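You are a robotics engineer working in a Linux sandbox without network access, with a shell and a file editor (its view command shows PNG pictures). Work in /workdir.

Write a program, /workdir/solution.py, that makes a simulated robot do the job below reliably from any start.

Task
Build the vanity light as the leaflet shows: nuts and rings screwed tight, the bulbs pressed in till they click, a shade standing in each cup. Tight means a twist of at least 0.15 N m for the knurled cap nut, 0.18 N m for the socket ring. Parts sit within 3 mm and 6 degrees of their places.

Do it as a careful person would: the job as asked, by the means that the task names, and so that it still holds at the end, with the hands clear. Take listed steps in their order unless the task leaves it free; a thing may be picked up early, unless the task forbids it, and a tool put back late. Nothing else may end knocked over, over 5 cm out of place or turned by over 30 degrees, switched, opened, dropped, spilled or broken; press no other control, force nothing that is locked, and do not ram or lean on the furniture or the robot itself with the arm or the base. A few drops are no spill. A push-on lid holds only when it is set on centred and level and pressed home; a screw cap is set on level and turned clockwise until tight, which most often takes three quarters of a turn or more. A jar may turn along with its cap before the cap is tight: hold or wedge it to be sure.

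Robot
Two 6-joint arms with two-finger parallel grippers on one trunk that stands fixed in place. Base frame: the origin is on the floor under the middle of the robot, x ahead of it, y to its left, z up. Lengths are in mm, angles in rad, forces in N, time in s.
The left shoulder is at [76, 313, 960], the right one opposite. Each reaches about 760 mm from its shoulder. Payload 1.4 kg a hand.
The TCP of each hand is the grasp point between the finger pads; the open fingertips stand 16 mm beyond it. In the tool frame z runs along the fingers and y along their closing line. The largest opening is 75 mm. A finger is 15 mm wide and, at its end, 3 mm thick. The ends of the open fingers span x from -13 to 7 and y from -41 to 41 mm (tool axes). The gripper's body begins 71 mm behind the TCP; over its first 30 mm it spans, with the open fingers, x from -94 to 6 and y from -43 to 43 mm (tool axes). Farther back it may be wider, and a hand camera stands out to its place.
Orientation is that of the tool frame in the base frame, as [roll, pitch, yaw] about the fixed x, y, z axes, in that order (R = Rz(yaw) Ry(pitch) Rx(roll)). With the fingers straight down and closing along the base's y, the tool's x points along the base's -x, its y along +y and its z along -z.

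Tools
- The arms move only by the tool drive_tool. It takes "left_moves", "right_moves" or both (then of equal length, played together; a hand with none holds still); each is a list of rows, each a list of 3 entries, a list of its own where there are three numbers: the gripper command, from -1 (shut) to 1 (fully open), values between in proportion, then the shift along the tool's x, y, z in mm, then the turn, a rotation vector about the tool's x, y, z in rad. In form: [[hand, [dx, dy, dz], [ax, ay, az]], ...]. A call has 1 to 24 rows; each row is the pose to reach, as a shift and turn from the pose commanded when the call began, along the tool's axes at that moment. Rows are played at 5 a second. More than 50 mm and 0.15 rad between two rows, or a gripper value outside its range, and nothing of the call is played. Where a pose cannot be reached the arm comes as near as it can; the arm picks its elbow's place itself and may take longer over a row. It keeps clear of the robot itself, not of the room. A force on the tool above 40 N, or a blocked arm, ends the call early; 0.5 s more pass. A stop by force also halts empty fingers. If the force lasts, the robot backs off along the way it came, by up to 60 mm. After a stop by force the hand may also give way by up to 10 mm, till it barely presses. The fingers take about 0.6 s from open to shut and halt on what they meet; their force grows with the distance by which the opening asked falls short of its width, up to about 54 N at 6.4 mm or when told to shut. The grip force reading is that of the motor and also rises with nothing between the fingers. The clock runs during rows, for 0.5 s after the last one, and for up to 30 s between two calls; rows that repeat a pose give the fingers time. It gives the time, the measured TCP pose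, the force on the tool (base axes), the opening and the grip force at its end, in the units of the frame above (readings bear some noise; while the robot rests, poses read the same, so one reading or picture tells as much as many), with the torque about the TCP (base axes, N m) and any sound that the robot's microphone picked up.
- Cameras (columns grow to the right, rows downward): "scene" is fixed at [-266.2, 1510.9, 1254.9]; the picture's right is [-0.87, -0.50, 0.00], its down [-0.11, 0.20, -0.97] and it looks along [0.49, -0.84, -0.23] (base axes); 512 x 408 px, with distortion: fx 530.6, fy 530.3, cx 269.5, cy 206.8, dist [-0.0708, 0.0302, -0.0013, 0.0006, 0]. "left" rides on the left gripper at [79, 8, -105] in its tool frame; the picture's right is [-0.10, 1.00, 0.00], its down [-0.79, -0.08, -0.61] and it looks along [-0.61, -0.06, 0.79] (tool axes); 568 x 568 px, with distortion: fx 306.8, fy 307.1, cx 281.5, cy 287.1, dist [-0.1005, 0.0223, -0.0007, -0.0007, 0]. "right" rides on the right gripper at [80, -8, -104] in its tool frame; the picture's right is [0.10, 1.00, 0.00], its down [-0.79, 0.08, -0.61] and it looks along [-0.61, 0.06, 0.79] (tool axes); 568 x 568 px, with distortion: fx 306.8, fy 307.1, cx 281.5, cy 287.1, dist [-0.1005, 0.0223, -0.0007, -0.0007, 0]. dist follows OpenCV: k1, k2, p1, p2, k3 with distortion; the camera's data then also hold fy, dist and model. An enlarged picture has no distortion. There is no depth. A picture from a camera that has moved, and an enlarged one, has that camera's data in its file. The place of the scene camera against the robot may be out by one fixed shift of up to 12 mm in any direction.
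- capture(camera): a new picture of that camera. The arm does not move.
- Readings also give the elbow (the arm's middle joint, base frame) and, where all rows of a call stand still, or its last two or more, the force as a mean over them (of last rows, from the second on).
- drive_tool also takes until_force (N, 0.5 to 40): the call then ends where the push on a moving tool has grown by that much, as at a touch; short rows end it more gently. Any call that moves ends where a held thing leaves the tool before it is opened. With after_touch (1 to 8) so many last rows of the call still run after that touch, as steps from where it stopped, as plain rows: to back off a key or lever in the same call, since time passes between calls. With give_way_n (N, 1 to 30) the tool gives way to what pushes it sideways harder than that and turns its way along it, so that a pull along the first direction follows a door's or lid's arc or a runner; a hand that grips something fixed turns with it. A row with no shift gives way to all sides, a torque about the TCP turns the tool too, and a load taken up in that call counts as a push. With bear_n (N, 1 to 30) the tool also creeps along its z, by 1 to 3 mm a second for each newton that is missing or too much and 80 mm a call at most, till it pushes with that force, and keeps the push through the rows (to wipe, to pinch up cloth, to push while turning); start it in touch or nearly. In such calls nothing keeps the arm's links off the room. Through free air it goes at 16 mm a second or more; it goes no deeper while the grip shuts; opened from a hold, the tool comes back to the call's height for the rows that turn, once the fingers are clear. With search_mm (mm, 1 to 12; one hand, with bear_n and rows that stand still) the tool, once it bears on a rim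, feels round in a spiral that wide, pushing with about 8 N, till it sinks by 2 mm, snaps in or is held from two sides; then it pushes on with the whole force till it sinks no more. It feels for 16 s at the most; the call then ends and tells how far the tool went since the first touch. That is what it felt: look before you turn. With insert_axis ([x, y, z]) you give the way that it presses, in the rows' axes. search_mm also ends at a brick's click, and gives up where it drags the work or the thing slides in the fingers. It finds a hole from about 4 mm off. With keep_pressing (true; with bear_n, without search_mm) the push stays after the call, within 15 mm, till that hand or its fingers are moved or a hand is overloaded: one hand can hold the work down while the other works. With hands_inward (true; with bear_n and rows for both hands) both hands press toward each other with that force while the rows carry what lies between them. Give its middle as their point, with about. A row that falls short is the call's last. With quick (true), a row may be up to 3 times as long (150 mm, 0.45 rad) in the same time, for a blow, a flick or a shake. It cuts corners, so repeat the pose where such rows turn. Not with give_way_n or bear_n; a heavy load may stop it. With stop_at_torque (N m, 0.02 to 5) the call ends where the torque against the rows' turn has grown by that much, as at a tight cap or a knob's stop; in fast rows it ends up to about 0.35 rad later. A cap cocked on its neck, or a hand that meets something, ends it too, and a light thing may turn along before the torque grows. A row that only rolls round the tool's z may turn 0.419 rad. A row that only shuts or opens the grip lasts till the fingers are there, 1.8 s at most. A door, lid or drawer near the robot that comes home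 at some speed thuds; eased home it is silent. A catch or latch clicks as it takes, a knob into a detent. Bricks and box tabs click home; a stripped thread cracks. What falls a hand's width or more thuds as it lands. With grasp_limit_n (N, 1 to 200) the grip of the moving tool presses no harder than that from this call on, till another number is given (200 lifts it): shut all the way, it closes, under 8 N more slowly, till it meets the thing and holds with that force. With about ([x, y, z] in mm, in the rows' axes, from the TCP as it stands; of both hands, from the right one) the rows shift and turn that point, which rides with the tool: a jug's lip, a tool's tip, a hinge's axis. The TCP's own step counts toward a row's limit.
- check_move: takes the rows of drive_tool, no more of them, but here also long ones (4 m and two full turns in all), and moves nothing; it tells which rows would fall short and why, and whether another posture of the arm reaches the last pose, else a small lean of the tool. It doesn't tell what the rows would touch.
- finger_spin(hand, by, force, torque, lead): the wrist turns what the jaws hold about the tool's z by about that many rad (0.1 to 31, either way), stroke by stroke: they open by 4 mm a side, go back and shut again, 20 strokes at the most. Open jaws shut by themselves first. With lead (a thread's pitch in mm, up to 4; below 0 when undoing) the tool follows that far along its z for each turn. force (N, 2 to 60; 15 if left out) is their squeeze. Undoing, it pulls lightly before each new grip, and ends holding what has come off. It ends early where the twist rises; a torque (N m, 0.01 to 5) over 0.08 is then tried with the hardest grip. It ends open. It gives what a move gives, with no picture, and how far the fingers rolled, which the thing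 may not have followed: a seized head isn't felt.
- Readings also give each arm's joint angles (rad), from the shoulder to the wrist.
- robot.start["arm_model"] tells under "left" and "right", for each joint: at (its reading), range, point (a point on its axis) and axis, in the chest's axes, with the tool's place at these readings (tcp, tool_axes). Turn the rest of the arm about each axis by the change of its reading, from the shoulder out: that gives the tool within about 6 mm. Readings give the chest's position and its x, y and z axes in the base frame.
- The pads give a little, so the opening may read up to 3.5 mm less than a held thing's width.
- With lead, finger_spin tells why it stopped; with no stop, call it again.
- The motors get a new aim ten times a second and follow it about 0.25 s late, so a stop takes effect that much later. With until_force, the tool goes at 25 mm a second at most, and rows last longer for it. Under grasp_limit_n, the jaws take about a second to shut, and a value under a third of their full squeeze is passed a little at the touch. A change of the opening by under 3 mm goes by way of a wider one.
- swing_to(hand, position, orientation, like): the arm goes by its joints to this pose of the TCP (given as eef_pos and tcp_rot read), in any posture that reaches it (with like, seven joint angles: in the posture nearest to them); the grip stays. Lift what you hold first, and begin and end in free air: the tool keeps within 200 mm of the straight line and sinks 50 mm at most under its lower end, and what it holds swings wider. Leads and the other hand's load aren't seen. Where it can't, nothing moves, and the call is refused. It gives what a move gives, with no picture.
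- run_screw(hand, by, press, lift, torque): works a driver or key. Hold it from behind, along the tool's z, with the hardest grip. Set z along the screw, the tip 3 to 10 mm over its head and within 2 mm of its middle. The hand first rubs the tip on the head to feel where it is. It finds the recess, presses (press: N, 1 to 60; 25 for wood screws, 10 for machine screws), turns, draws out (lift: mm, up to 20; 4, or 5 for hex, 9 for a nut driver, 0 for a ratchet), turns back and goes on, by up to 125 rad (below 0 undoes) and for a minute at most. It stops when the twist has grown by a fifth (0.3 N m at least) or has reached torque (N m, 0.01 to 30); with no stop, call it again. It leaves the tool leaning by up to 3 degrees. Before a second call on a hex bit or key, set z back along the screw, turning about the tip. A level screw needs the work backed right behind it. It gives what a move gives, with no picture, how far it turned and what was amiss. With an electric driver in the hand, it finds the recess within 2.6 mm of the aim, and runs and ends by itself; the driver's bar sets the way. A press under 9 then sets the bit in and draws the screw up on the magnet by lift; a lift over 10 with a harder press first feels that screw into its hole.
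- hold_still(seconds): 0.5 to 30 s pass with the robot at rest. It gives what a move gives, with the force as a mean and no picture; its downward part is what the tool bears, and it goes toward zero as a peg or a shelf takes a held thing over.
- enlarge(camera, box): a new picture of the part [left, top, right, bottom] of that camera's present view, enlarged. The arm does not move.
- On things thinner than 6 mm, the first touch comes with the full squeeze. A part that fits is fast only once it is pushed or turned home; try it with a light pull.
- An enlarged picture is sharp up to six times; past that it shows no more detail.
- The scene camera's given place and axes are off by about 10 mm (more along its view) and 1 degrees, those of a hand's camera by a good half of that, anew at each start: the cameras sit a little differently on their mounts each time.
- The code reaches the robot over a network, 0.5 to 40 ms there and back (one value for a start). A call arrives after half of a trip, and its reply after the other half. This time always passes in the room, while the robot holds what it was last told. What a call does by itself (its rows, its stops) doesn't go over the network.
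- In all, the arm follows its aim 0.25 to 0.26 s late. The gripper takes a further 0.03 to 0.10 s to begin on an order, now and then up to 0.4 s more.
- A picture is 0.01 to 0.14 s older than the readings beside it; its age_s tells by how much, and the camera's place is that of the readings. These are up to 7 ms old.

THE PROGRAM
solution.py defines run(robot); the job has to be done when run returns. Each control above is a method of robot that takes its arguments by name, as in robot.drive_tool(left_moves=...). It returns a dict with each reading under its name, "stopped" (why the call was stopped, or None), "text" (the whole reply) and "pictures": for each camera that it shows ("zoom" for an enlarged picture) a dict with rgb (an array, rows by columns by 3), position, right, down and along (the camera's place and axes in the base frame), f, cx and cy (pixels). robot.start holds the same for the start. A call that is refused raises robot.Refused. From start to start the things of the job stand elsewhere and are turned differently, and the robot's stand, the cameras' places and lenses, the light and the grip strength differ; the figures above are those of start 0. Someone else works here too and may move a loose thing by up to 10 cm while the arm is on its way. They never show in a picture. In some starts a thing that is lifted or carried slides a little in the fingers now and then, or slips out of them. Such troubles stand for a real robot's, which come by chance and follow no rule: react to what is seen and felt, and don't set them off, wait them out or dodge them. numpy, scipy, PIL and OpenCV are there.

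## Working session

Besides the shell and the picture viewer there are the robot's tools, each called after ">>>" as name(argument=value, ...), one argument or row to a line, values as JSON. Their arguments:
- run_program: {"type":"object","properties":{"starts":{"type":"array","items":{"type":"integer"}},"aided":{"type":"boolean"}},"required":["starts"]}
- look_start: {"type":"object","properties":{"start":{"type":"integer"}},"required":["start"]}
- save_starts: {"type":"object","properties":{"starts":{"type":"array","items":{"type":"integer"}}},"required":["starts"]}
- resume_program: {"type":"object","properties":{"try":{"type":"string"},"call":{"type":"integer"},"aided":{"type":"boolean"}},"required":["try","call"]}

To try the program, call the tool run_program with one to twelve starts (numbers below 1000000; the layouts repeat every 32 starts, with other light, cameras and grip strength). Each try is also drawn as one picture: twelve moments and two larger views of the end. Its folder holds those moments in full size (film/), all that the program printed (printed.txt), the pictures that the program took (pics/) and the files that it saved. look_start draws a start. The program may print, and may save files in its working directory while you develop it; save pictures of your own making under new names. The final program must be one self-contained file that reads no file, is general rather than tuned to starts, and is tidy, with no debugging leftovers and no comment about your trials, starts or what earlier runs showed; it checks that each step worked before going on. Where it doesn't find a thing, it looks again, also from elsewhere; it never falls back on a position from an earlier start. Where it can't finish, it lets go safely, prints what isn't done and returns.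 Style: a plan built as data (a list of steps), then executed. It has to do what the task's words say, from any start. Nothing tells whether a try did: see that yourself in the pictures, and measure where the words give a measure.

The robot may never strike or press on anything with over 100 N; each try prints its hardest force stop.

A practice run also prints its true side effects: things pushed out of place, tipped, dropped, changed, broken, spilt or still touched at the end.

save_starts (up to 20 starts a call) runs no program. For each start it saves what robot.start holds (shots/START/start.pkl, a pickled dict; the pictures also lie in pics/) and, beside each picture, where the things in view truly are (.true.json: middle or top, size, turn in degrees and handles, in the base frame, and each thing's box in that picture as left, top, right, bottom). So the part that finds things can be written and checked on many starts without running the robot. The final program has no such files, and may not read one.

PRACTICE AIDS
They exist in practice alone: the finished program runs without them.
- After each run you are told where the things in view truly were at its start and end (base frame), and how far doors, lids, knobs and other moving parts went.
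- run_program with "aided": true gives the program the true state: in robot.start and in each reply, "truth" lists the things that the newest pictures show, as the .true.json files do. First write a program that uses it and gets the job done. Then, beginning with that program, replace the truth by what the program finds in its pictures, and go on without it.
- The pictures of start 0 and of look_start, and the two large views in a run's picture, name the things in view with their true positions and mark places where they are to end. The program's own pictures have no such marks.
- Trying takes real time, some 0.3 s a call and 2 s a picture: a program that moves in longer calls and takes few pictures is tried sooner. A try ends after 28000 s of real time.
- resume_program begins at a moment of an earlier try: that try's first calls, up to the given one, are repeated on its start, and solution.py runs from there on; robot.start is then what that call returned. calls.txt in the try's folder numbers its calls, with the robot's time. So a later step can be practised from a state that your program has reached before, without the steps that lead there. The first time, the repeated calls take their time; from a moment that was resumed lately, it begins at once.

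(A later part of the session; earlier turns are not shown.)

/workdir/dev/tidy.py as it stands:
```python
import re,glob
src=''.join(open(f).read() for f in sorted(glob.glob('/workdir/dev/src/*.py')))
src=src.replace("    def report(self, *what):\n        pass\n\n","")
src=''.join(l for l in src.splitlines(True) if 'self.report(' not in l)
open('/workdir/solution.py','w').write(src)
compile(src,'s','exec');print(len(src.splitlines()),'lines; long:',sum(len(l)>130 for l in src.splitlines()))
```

```bash
cd /workdir/dev; W=170 ./lg 47 136 728 800 | head -50; cat x13.py
```

```text
 728 1763.6 see r zoom bul0.43
 728 1763.6 SPIN 39.75 39.75
 729 1767.1 mv r 12 at [522 -147 891] asked [339 77 -424 371 233 485] err [-2 -0 -5 4 -8 -9] [1.1 -1.7 1.5] lag [7 20 -15 10 -3 -2] F [-6.9 -2.1 -1.2] w 15.10
 730 1767.1 see r wide cup0.61 cup0.47 cup0.62 bas0.67
 731 1767.1 see r zoom cup0.35 cup0.20 bas0.33 bul0.43
 731 1767.1 SPIN 88.68 -2.04
 732 1772.3 mv r 17 at [519 -137 887] asked [114 210 -378 458 -597 -1585] err [-1 -5 16 -10 -0 -2] [-0.6 -0.8 -1.8] lag [6 25 -4 -5 -12 -9] F [-1.2 -2.3 1.1] w 15.10
 733 1772.3 see r wide cup0.47 cup0.36 bas0.61
 734 1772.3 see r zoom cup0.33 bas0.28 bul0.57
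 734 1772.3 SPIN -90.80 -91.89
 734 1772.3 enter right 
 735 1775.4 mv r 7 at [520 -135 876] asked [45 -75 190 -180 -114 5] err [-1 3 4 -6 -0 1] [0.4 -0.5 -2.4] lag [6 -32 9 -10 -12 10] F [7.0 3.8 -0.5] w 15.10
 736 1775.4 see r zoom cup0.62 bas0.33 bul0.55
 738 1784.4 >> dragged 1 [-0.86 1.75 -9.34 -6.51 -5.4 0.5 ] [0.2 -2.6 0.8] 
 739 1787.3 >> righted [0.42 -0.42 -10.58 -1.08 -0.22 -0.18] 
 740 1787.3 see r zoom cup0.56 bas0.39 bul0.49
 740 1787.3 >> entered [1.26 0.15 -9.54 -1.15 -0.62 -0.19] [0.64 -0.62 -0.45] TRUE [0 0] foot 81 tilt 0 yaw -84 BEL [0.8 -109.3] 81.9
 740 1787.3 press_home right 
 741 1790.4 TEXT drive_tool None heard: snap
 741 1790.4 >> home 4 [1.1 0.63 -1.9 ] [-0.1 0.8 7.3] TRUE [0 0] foot 81 tilt 0 yaw -84 BEL [0.4 -110.6] 79.1
 741 1790.4 straighten right
 741 1790.4 >> turns [2.8 1.42 inf] 
 742 1791.7 grip r (0 9) 15.20 11.80
 743 1795.0 mv r 7 at [523 -141 862] asked [-7 -70 131 -154 44 240] err [-0 -7 5 -8 -11 -10] [2.1 -0.9 2.7] lag [-4 -21 8 -8 22 21] F [6.4 3.7 0.4] w 15.20
 743 1795.0 let_go right 22.400000000
 745 1797.7 mv r 3 at [522 -140 882] asked [-0 -12 -69 81 0 0] err [1 4 -1 3 -2 1] [-0.6 -0.1 -1.6] lag [-1 -31 -18 12 2 -1] F [-0.1 0.0 -2.9] w 31.10
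 745 1797.7 check_seat right bulb(525,-141,821) 110.0 81.0 81.0
 746 1797.7 see r wide cup0.54 cup0.47 bas0.67
 747 1797.7 see r zoom cup0.53 bas0.47 bul0.74
 747 1797.7 >> seat [-0.3 0.09 0.52] TRUE [0 0] foot 81 tilt 0 yaw -84 BEL [-0.1 -109.7] 81.5
 747 1797.7 CHECKPOINT end cpu 7
 747 1797.7 PRINT END True 1797.70
ATTEMPTS=4
DROP=dict(now=False)
_travel=Worker.travel
def travel(w,arm,joints):
    if arm.held and DROP['now'] and sys._getframe(1).f_code.co_name=='put_on':
        DROP['now']=False;w.park(arm.partner)
        pts=spaced([arm.joints]+w.planner.way(arm,joints),36);n=max(1,round(DROP['rng'].uniform(0.05,1.05)*len(pts)))
        arm.follow(pts[:n]);say('PRINT DROP',brief(arm.held),n,len(pts));arm.set_grip(arm.opening+14);arm.set_grip(0);arm.picture()
        DEV.pop('seen',0);raise Slip('dropped for a test')
    _travel(w,arm,joints)
Worker.travel=travel
def _lost(r,m,w,sv):
    say('TRUTH',[(t['name'].split()[-1],t['centre'],t['tilt']) for t in DEV.pop('seen',{}).values() if t['name'].endswith(('nut','sleeve','cup','ring','bulb','shade')) and (t['tilt']>8 or min(length(np.subtract(t['centre'],p.middle())) for p in w.scene.things)>6)])
def _seen(r,m,arm):
    for t in DEV.get('truth',[]) if not arm.held and arm.grip>74 else []: DEV.setdefault('seen',{})[t['name'],*np.round(np.array(t['centre'])/4)]=t
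wrap(Worker,'find_parts',_lost);wrap(Arm,'picture',_seen)
@guarded
def run(robot):
    w,_=begin(robot)
    DROP['rng']=rng=np.random.default_rng(int(os.getcwd().split('start')[-1]))
    w.take_stock();ok=True
    todo=[i for i,s in enumerate(PLAN) if not (s.action==Worker.screw_tight and s.kind=='nut')]
    drops=rng.choice([i for i in todo if PLAN[i].action==Worker.put_on and PLAN[i].kind!='bar'],5,replace=False)
    for i in todo:
        DROP['now']=i in drops
        if not steps(w,[i]): ok=False;break
    for arm in w.scene.arms: w.stand_clear(arm)
    print('END',ok,DEV['t'],'cpu %.0f'%time.process_time())
```

```bash
cd /workdir/dev; python3 tidy.py; awk 'length>128{print FILENAME":"FNR": "length": "$0}' src/*.py | grep -v "self.report("; awk 'length>120' ../solution.py | wc -l
```

```text
2338 lines; long: 11
src/a_geometry.py:153: 129:     bend = np.arccos(np.clip((out ** 2 + up ** 2 - UPPER_ARM ** 2 - fore ** 2) / (2 * UPPER_ARM * fore), -1, np.cos(least_bend)))
src/b_shapes.py:190: 130:     corners = np.array([(-36.2, 0, -26), (-16, 0, 4.6), (-5.5, 0, 16), (7, 0, 16), (7, 2.3, 16), (7, 7.1, -10.6), (7, 13.3, -26)])
src/e_arm.py:198: 132:         position, orientation, angles = (list(self.reply[f'{self.side}_{name}']) for name in ('eef_pos', 'tcp_rot', 'joint angles'))
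src/e_arm.py:234: 129:         shake = np.outer(np.r_[np.linspace(2.0, 0.7, 14) * np.resize([1, 1, -1, -1], 14), 0], FRICTION_LAG * (SMOOTH_JOINTS > 0))
src/f_scene.py:104: 131:         return self.gap_at(carry(part.pose(), part.shape.skin()), [thing for thing in self.things if thing is not part]).min() < 12
src/f_scene.py:108: 129:         gaps = [length((points - part.middle())[..., :2]) - FOOT_RADIUS[part.kind] for part in parts if part.kind in FOOT_RADIUS]
src/g_survey.py:60: 130:         table = carry(inverse(camera) @ self.scene.base.pose(), np.c_[tuple(grid(range(-320, 321, 20), range(-270, 0, 20), [0]))])
src/g_survey.py:94: 144:                     merit += view.agreement(pixels, outline.normals[few], max(1, step * np.median(length(outline.motion[:, :3])) * 1.5)).mean(1)
src/g_survey.py:191: 129:         spread = np.maximum(np.minimum(spread / 2, [9, 9, 9, 0.04, 0.04, 0.04]), np.r_[0, 0, 0, 0.2 * np.abs(find.where[:3, 2])])
src/g_survey.py:232: 132:         around = np.c_[np.r_[face[::3, 0], face[::3, 0], -180, 180], np.repeat([-42, 42, 0], [9, 9, 2]), np.full(20, BAR_THICKNESS)]
src/g_survey.py:238: 139:             merit = (self.darkness(points) * (self.scene.gap_at(points, solids) > 4)).mean(1) - self.darkness(carry(swarm, around)).mean(1)
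src/h_planning.py:206: 160:         costs = self.grasp_costs(part.kind, part.pose(), grasps=grasps) + 3 * tools[:, 2, 2] + 0.3 * carry(tools, PINCH[None])[:, 0, 2] - 0.3 * part.middle()[2]
src/i_skills.py:178: 133:         view = self.measure(arm, arm.held, [*self.scene.landmarks(), arm.held], GRIP_PLAY * play, FAIR_FIT, arm.pose() @ pose(PINCH))
src/i_skills.py:204: 132:         view = self.measure(arm, part, [part], resting_spread(part.kind, assumed, 1), GOOD_FIT if is_upright(assumed) else FAIR_FIT)
src/i_skills.py:279: 141:         if not any(self.move_aside(other) for other in sorted(gaps, key=lambda other: (other is not part, gaps[other])) if gaps[other] < 70):
src/i_skills.py:343: 142:             arm.drag(self.aimed(arm, pose(start - UP, axes)), self.scene.base.pose()[:3, :3] @ way, short * abs(fit.short) + fit.beyond, push)
src/i_skills.py:362: 129:         gaps = np.minimum(*(self.scene.clearance(arm, joints, opening) for opening in (arm.opening, opening_for(arm.held.kind))))
src/i_skills.py:419: 142:         if not (self.look_closely(part.kind, expected).refit(part, expected, spread, SURVEY_FIT) and self.in_place(part, x, lowest, highest)):
47
```

```bash
cd /workdir/dev; awk 'length>120{print substr(FILENAME,5,1)":"FNR":"$0}' src/*.py | grep -v "self.report("
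```

```text
a:153:    bend = np.arccos(np.clip((out ** 2 + up ** 2 - UPPER_ARM ** 2 - fore ** 2) / (2 * UPPER_ARM * fore), -1, np.cos(least_bend)))
b:48:        return np.where(closing < 0, crossing, 0).max(1).clip(0) < np.where(closing > 0, crossing, 1).min(1).clip(None, 1)
b:190:    corners = np.array([(-36.2, 0, -26), (-16, 0, 4.6), (-5.5, 0, 16), (7, 0, 16), (7, 2.3, 16), (7, 7.1, -10.6), (7, 13.3, -26)])
b:206:    'nut': Shape().circle(9.9, 0).circle(11.15, 1.5).wall(11.3, 1.5, 14.1).solid(Tube(11.3, 1.5, 14.1)).dome(10.7, 14.1, 5.2),
e:198:        position, orientation, angles = (list(self.reply[f'{self.side}_{name}']) for name in ('eef_pos', 'tcp_rot', 'joint angles'))
e:234:        shake = np.outer(np.r_[np.linspace(2.0, 0.7, 14) * np.resize([1, 1, -1, -1], 14), 0], FRICTION_LAG * (SMOOTH_JOINTS > 0))
e:267:        sliding = pushing + np.outer(np.linspace(0, distance, 17), onward) + np.outer(np.resize([1, 1, -1, -1], 17), sway)
e:271:        """Goes to a posture and pushes down there, while the wrist shakes the carried part free of friction and ledges."""
f:73:        expected, blockers = inverse(camera) @ bulb.pose(), self.hands(camera) + self.blockers(camera, bulb.middle(), 40, bulb)
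f:104:        return self.gap_at(carry(part.pose(), part.shape.skin()), [thing for thing in self.things if thing is not part]).min() < 12
f:108:        gaps = [length((points - part.middle())[..., :2]) - FOOT_RADIUS[part.kind] for part in parts if part.kind in FOOT_RADIUS]
g:60:        table = carry(inverse(camera) @ self.scene.base.pose(), np.c_[tuple(grid(range(-320, 321, 20), range(-270, 0, 20), [0]))])
g:62:        view.wood, view.light = np.median([view.yellow(table), view.colours(table)[:, 0]], 1) if len(table) else (0.35, 200)
g:68:        cameras = self.scene.base.pose() @ np.array([snapshot.from_base for snapshot in self.snapshots]).reshape(-1, 4, 4)
g:94:                    merit += view.agreement(pixels, outline.normals[few], max(1, step * np.median(length(outline.motion[:, :3])) * 1.5)).mean(1)
g:191:        spread = np.maximum(np.minimum(spread / 2, [9, 9, 9, 0.04, 0.04, 0.04]), np.r_[0, 0, 0, 0.2 * np.abs(find.where[:3, 2])])
g:226:            total, count = total + shown * np.clip(2.2 - 3.3 * view.colours(seen)[..., 0] / view.light, 0, 1), count + shown
g:232:        around = np.c_[np.r_[face[::3, 0], face[::3, 0], -180, 180], np.repeat([-42, 42, 0], [9, 9, 2]), np.full(20, BAR_THICKNESS)]
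g:233:        ahead, aside, up, yaws = grid(np.arange(0, 450, 30), np.arange(-300, 301, 40), (5, 35), np.arange(0, np.pi, 0.2))
g:238:            merit = (self.darkness(points) * (self.scene.gap_at(points, solids) > 4)).mean(1) - self.darkness(carry(swarm, around)).mean(1)
g:242:        level = pose(best[0, :3, 3] * [1, 1, 0] + self.scene.base.pose()[2, 3] * UP, about(UP, np.arctan2(*best[0, 1::-1, 0])))
h:22:# The height of a part's foot on the base: clear of all, where it meets its mouth, where it comes to rest, and at the end.
h:34:# The fingertips' height over the seat, the opening between strokes, and one at which the pads slip before a thread can strip.
h:64:        toppling = np.maximum(np.abs(lean) - BAR_THICKNESS / HANDLING[kind].width, 0)  # the squeeze would turn it on edge
h:91:    """The pose on the base of a part on its way down; the bar stays as slanted as its holes allow, which saves reach."""
h:137:        return np.where(gaps > LEAST_GAP, costs + 0.5 * np.maximum(6 - gaps, 0) + 6 * np.maximum(ample - gaps, 0), np.inf)
h:157:            costs[i, level] = self.costs(arm, stages(tools[level]), opening_for(kind, sample)) if level.any() else np.inf
h:206:        costs = self.grasp_costs(part.kind, part.pose(), grasps=grasps) + 3 * tools[:, 2, 2] + 0.3 * carry(tools, PINCH[None])[:, 0, 2] - 0.3 * part.middle()[2]
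h:247:            if room[i] > 8 and len(chosen) < 8 and all(length(places[i, :3, 3] - other[:3, 3]) > 45 for other in chosen):
h:265:        return [(spot, there, min(self.match(kind, there, placing).cost, DETOUR * (5 - spot[2, 2]))) for spot, there in options]
h:302:        order = [i for i in np.argsort(costs) if np.isfinite(costs[i]) and tools[i, 2, 3] > lowest and tools[i, 0, 3] > 290]
h:322:        for height, back, forth in zip(*grid(TABLE_HEIGHT + np.array([0, 90, 130, 180, 240, 310]), *[(0, 70, 160)] * 2)):
h:331:            needed = np.minimum(room, np.minimum(ends[0] + room / 200 * gone, ends[1] + room / 200 * (gone[-1] - gone)) - 4)
i:23:TRIES = [(1, 0, 0, 3.2), (1.3, 0, 0.06, 4), (1.2, 1, -0.06, 4), (1.2, -1, 0.12, 4.8), (1.5, 0, -0.12, 4.8), (1, 0, 0, 5.5)]
i:31:        self.scene.base = self.scene.add('base', pose((560, -40, TABLE_HEIGHT), about(UP, -np.pi / 2)), on_table(55, 0.03))
i:74:        arm.calibrated |= self.scene.observe(view, [self.scene.base], 10000, tries, enough).get(self.scene.base, 0) > enough
i:166:        """Fits a part and some other things in a close view, more widely if the first try fails; a hidden part passes."""
i:178:        view = self.measure(arm, arm.held, [*self.scene.landmarks(), arm.held], GRIP_PLAY * play, FAIR_FIT, arm.pose() @ pose(PINCH))
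i:204:        view = self.measure(arm, part, [part], resting_spread(part.kind, assumed, 1), GOOD_FIT if is_upright(assumed) else FAIR_FIT)
i:255:        self.scene.observe(arm.picture(), [self.scene.base] + [other for other in self.scene.loose() if other is not part])
i:279:        if not any(self.move_aside(other) for other in sorted(gaps, key=lambda other: (other is not part, gaps[other])) if gaps[other] < 70):
i:304:        places = [x] + [other for key, other in self.needed if key == kind and other != x and (kind, other) not in self.mounted]
i:343:            arm.drag(self.aimed(arm, pose(start - UP, axes)), self.scene.base.pose()[:3, :3] @ way, short * abs(fit.short) + fit.beyond, push)
i:362:        gaps = np.minimum(*(self.scene.clearance(arm, joints, opening) for opening in (arm.opening, opening_for(arm.held.kind))))
i:405:        return (length(where[:2, 3] - [x, 0]) < 6 and lowest - play < where[2, 3] < highest + play and where[2, 2] > 0.99
i:419:        if not (self.look_closely(part.kind, expected).refit(part, expected, spread, SURVEY_FIT) and self.in_place(part, x, lowest, highest)):
j:7:            arm.go([self.planner.drawn_back(arm, arm.joints, z, 0)[0] for z in np.linspace(arm.pose()[2, 3], height, 6)], 14)
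```

```bash
cd /workdir/dev; p(){ echo "--- $1:$2"; sed -n "$2p" src/$1_*.py; }; p a 146,157; p b 44,48; p b 188,193; p b 203,208; p e 194,201; p e 230,237; p e 258,276; p f 102,112; p g 56,70; p g 86,97; p g 188,193; p g 220,245; p h 60,66; p h 132,137; p h 153,158; p h 200,210; p h 243,250; p h 262,265; p h 298,304
```

```text
--- a:146,157
    wrist = about(UP, -yaw) @ axes @ DOWNWARD
    pitch = np.arctan2(wrist[..., 0, 2], wrist[..., 2, 2])
    swing = -np.arcsin(np.clip(wrist[..., 1, 2], -1, 1))
    roll = np.arctan2(wrist[..., 1, 0], wrist[..., 1, 1])
    out = length(centre[..., :2]) - SHOULDER_OUT + WRIST_DROP * np.sin(pitch)
    up = centre[..., 2] + WRIST_DROP * np.cos(pitch)
    fore = length(FOREARM)
    bend = np.arccos(np.clip((out ** 2 + up ** 2 - UPPER_ARM ** 2 - fore ** 2) / (2 * UPPER_ARM * fore), -1, np.cos(least_bend)))
    shoulder = np.arctan2(out, up) - np.arctan2(fore * np.sin(bend), UPPER_ARM + fore * np.cos(bend))
    elbow = bend + STRAIGHT_ELBOW
    return np.stack([yaw, shoulder, elbow, pitch - shoulder - elbow, swing, roll], -1)

--- b:44,48

    def hides(self, points, eye):
        closing = (eye - points) @ self.normals.T + 1e-9
        crossing = -(points @ self.normals.T + self.offsets + SKIN) / closing
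        return np.where(closing < 0, crossing, 0).max(1).clip(0) < np.where(closing > 0, crossing, 1).min(1).clip(None, 1)
--- b:188,193
    """The outline of the open fingers as their own camera sees it, in tool axes."""
    fingers = Shape()
    corners = np.array([(-36.2, 0, -26), (-16, 0, 4.6), (-5.5, 0, 16), (7, 0, 16), (7, 2.3, 16), (7, 7.1, -10.6), (7, 13.3, -26)])
    for side in (-1, 1):
        outline = (corners + 37.5 * LEFT) * [1, side, 1]
        for start, end, count in zip(outline, outline[1:], (14, 6, 4, 1, 16, 8)):
--- b:203,208
    'right leaflet': leaflet_shape(-1),
    'rack': Shape().box(78, 14.9, 0, RACK_TOP, (24, 8, 3)),
    'bar': bar_shape(),
    'nut': Shape().circle(9.9, 0).circle(11.15, 1.5).wall(11.3, 1.5, 14.1).solid(Tube(11.3, 1.5, 14.1)).dome(10.7, 14.1, 5.2),
    'sleeve': Shape().tube(14.9, 11.26, SLEEVE_HEIGHT),
    'cup': Shape().tube(28.45, 26.3, 15.85).circle(11.3, CUP_FLOOR).solid(Tube(28, 0, CUP_FLOOR, 11.3)),
--- e:194,201

    def catch_up(self):
        """Commands the arm to just where it is, as a stop leaves the commanded pose unknown."""
        self.aim = self.joints
        position, orientation, angles = (list(self.reply[f'{self.side}_{name}']) for name in ('eef_pos', 'tcp_rot', 'joint angles'))
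        with suppress(self.robot.Refused):
            self.note(self.robot.swing_to(hand=self.side, position=position, orientation=orientation, like=angles))

--- e:230,237

    def steady(self, joints):
        """Shakes the smooth joints free of their friction, ever less, so that they come to rest as asked."""
        joints = np.where(SMOOTH_JOINTS, joints, self.joints)
        shake = np.outer(np.r_[np.linspace(2.0, 0.7, 14) * np.resize([1, 1, -1, -1], 14), 0], FRICTION_LAG * (SMOOTH_JOINTS > 0))
        self.drive(joints + self.lead(joints, 0) + shake)

    def slopes(self, point, joints):
--- e:258,276

    def drag(self, start, way, distance, push):
        """Sets the carried part down at a posture and slides it along a level way, pushing lightly and shaking."""
        slopes = self.slopes(self.held.anchor[:3, 3], start)
        self.steady(start)
        landed = start + self.lead(start, 0) + FRICTION_LAG * (SHOULDER > 0)
        pushing = start + self.lead(start, -push * UP) + FRICTION_LAG * (SHOULDER > 0)
        onward = np.linalg.pinv(slopes * [1, 1, 0, 1, 0, 0]) @ way
        sway = FRICTION_LAG * [1.6, 0, 0, 0, 1.6 * np.sign(slopes[:, 0] @ slopes[:, 4]), 1.3]
        sliding = pushing + np.outer(np.linspace(0, distance, 17), onward) + np.outer(np.resize([1, 1, -1, -1], 17), sway)
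        self.drive(np.vstack([np.linspace(self.aim, landed, 5)[1:], np.linspace(landed, pushing, 4)[1:], sliding]))

    def wriggle(self, joints, force=0.0):
        """Goes to a posture and pushes down there, while the wrist shakes the carried part free of friction and ledges."""
        share = np.minimum(np.arange(1, 13) / 8, 1)
        lag = np.sign((joints - self.joints).round(3)) * FRICTION_LAG * (SMOOTH_JOINTS == 0)
        lag[1] = FRICTION_LAG[1] if force else lag[1]
        lead = self.lead(joints, -force * UP) + lag
        shake = np.outer([1.6, 1.6, -1.6, -1.6] * 2 + [1.2, -1.2, 0, 0], FRICTION_LAG * (SMOOTH_JOINTS > 0))
--- f:102,112
    def may_rest(self, part):
        """Whether a part is near enough to something else to lie on it."""
        return self.gap_at(carry(part.pose(), part.shape.skin()), [thing for thing in self.things if thing is not part]).min() < 12

    def beside(self, points, parts):
        """How far points are from the space in and over some standing parts."""
        gaps = [length((points - part.middle())[..., :2]) - FOOT_RADIUS[part.kind] for part in parts if part.kind in FOOT_RADIUS]
        return np.min([np.full(points.shape[:-1], np.inf)] + gaps, 0)

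    def room_at(self, points):
        return np.minimum(self.gap_at(points), self.beside(points, self.things))
--- g:56,70

    def keep(self, view):
        camera = view.arm.camera.pose()
        view.fields.clear()
        table = carry(inverse(camera) @ self.scene.base.pose(), np.c_[tuple(grid(range(-320, 321, 20), range(-270, 0, 20), [0]))])
        table = table[view.contains(table)]
        view.wood, view.light = np.median([view.yellow(table), view.colours(table)[:, 0]], 1) if len(table) else (0.35, 200)
        self.snapshots.append(Snapshot(view, inverse(self.scene.base.pose()) @ camera, self.scene.hands(camera)))

    def views_of(self, points, radius, count, share=0.6):
        """The nearest views that show a share of the points, with their cameras and blockers."""
        middle, found = points.mean(0), []
        cameras = self.scene.base.pose() @ np.array([snapshot.from_base for snapshot in self.snapshots]).reshape(-1, 4, 4)
        for i in np.argsort(length(cameras[:, :3, 3] - middle)):
            view, _, hands = self.snapshots[i]
--- g:86,97
        for step in (1, 0.7, 0.5, 0.3):
            twists = step * self.scene.random.normal(size=(300, 6)) @ root.T * [1, 1, 1, 1, 1, kind == 'bar']
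            trials, merit = np.vstack([[where], where @ twisted(twists)]), np.zeros(301)
            for view, camera, blockers in views:
                outline = view.outline(SHAPES[kind], inverse(camera) @ where, blockers)
                if len(outline.points) >= FEWEST_EDGES:
                    few = slice(None, None, len(outline.points) // 60 + 1)
                    pixels = view.project(carry(inverse(camera) @ trials, outline.points[few]))
                    merit += view.agreement(pixels, outline.normals[few], max(1, step * np.median(length(outline.motion[:, :3])) * 1.5)).mean(1)
            where = trials[merit.argmax()]
        return where

--- g:188,193
        find = self.fit(kind, where, spread)
        if kind != 'bulb' or find.quality < FAIR_FIT:
            return find
        spread = np.maximum(np.minimum(spread / 2, [9, 9, 9, 0.04, 0.04, 0.04]), np.r_[0, 0, 0, 0.2 * np.abs(find.where[:3, 2])])
        spins = pose(rotation=about(UP, np.arange(6) * np.pi / 6))
        return max((self.fit(kind, find.where @ spin, spread, False) for spin in spins), key=lambda fit: fit.quality)
--- g:220,245
    def darkness(self, points):
        """From 0 for wood to 1 for black: how the points look on average."""
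        total, count = 0, 1
        for view, from_base, _ in self.snapshots:
            seen = carry(inverse(self.scene.base.pose() @ from_base), points)
            shown = view.contains(seen)
            total, count = total + shown * np.clip(2.2 - 3.3 * view.colours(seen)[..., 0] / view.light, 0, 1), count + shown
        return total / count

    def find_bar(self):
        """Lets a swarm of poses drift to where the views are dark on the bar and light around it."""
        face = np.c_[tuple(grid(np.linspace(-159, 159, 9), (-22, 0, 22), [BAR_THICKNESS]))]
        around = np.c_[np.r_[face[::3, 0], face[::3, 0], -180, 180], np.repeat([-42, 42, 0], [9, 9, 2]), np.full(20, BAR_THICKNESS)]
        ahead, aside, up, yaws = grid(np.arange(0, 450, 30), np.arange(-300, 301, 40), (5, 35), np.arange(0, np.pi, 0.2))
        swarm = self.scene.table.pose() @ pose(np.c_[ahead, aside, up], about(UP, yaws))
        solids = [thing for thing in self.scene.things if thing.kind in ('table', 'base', 'rack')]
        for step in 0.75 ** np.arange(9):
            points = carry(swarm, face)
            merit = (self.darkness(points) * (self.scene.gap_at(points, solids) > 4)).mean(1) - self.darkness(carry(swarm, around)).mean(1)
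            best = swarm[np.argsort(-merit)[:40]]
            strays = step * self.scene.random.normal(size=(20, 40, 6)) * [20, 12, 14, 0.15, 0.1, 0.08]
            swarm = np.vstack([best, *(best @ twisted(strays))])
        level = pose(best[0, :3, 3] * [1, 1, 0] + self.scene.base.pose()[2, 3] * UP, about(UP, np.arctan2(*best[0, 1::-1, 0])))
        rests = [level, shifted(level, RACK_TOP * UP), shifted(self.scene.base.pose(), FITS['bar'].seat * UP)]
        tumbled = [*best[:8], *shifted(self.scene.base.pose(), np.outer(np.linspace(PAN_TOP + 12, SOCKET_TOP, 5), UP))]
        return ([self.fit('bar', where, on_table(5, 0.03)) for where in rests]
--- h:60,66
    if kind == 'bar':
        along, tilt, lean = grid(np.arange(-60, 61, 20), np.arange(0, 0.7, 0.2), np.arange(-6, 7) * 0.075)
        height = HANDLING[kind].heights[0] + fingertip_drop(tilt) - 30 * np.abs(np.tan(lean))
        grasps = pose(np.c_[along, 0 * along, height], tool_axes(0, tilt, lean)) @ pose(-PINCH)
        toppling = np.maximum(np.abs(lean) - BAR_THICKNESS / HANDLING[kind].width, 0)  # the squeeze would turn it on edge
        costs = (along / 30) ** 2 + tilt + 9 * np.abs(lean) + 200 * toppling ** 2
        return pose(rotation=about(UP, HEADINGS[::18])) @ grasps[:, None], costs[:, None]
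--- h:132,137
        gaps = np.full(costs.shape, FAR_ENOUGH)
        for stage in joints:
            left = np.isfinite(costs) & (gaps > LEAST_GAP)
            if left.any():
                gaps[left] = np.minimum(gaps[left], self.scene.clearance(arm, stage[left], opening, company=False))
        return np.where(gaps > LEAST_GAP, costs + 0.5 * np.maximum(6 - gaps, 0) + 6 * np.maximum(ample - gaps, 0), np.inf)
--- h:153,158
        shut_tips = carry(tools, FINGER[0, 0] * UP + np.outer([-0.5, 0.5], LEFT) * width_of(kind, sample))
        level &= self.scene.gap_at(shut_tips, [self.scene.table]).min(-1) > LEAST_GAP
        costs = np.full((2,) + level.shape, np.inf)
        for i, arm in enumerate(self.scene.arms):
            costs[i, level] = self.costs(arm, stages(tools[level]), opening_for(kind, sample)) if level.any() else np.inf
        usable = np.isfinite(costs).any(0)
--- h:200,210
        return part, best

    def endwise(self, part):
        """The best way to take a lying part by its ends."""
        grasps = end_grasps(part.kind)
        tools = part.pose() @ grasps
        costs = self.grasp_costs(part.kind, part.pose(), grasps=grasps) + 3 * tools[:, 2, 2] + 0.3 * carry(tools, PINCH[None])[:, 0, 2] - 0.3 * part.middle()[2]
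        side, best = np.unravel_index(costs.argmin(), costs.shape)
        return Choice(costs.min() if part.kind not in ('bar', 'shade') else np.inf, self.scene.arms[side], grasps[best])

    def detour(self, part, placing):
--- h:243,250
        merit = np.minimum(room, 60) - 0.15 * length(places[:, :2, 3] - [400, 0]) - 0.5 * ahead * (kind == 'bar')
        room[places[:, 0, 3] < 265] = 0
        chosen = []
        for i in np.argsort(-merit):
            if room[i] > 8 and len(chosen) < 8 and all(length(places[i, :3, 3] - other[:3, 3]) > 45 for other in chosen):
                chosen.append(places[i])
        return chosen

--- h:262,265
        options = [(spot, self.grasp_costs(kind, spot)) for spot in spots
                   if self.scene.room_at(carry(spot, part.shape.skin()[::4])).min() > 6]
        self.scene.things.append(part)
        return [(spot, there, min(self.match(kind, there, placing).cost, DETOUR * (5 - spot[2, 2]))) for spot, there in options]
--- h:298,304
        eyes = target - (distance * (1 + stretch))[:, None] * tool_axes(heading + swing, slant + dip)[..., 2]
        tools = pose(eyes - axes @ arm.camera.anchor[:3, 3], axes)
        joints = arm.solve(tools)
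        costs = swing ** 2 + 2 * dip ** 2 + 4 * stretch ** 2 + 0.05 * strain(arm, joints)
        order = [i for i in np.argsort(costs) if np.isfinite(costs[i]) and tools[i, 2, 3] > lowest and tools[i, 0, 3] > 290]
        for some in np.array_split(order, len(order) // 20 + 1) if order else ():
            good = self.scene.clearance(arm, joints[some], FULL_OPENING) > 25
```

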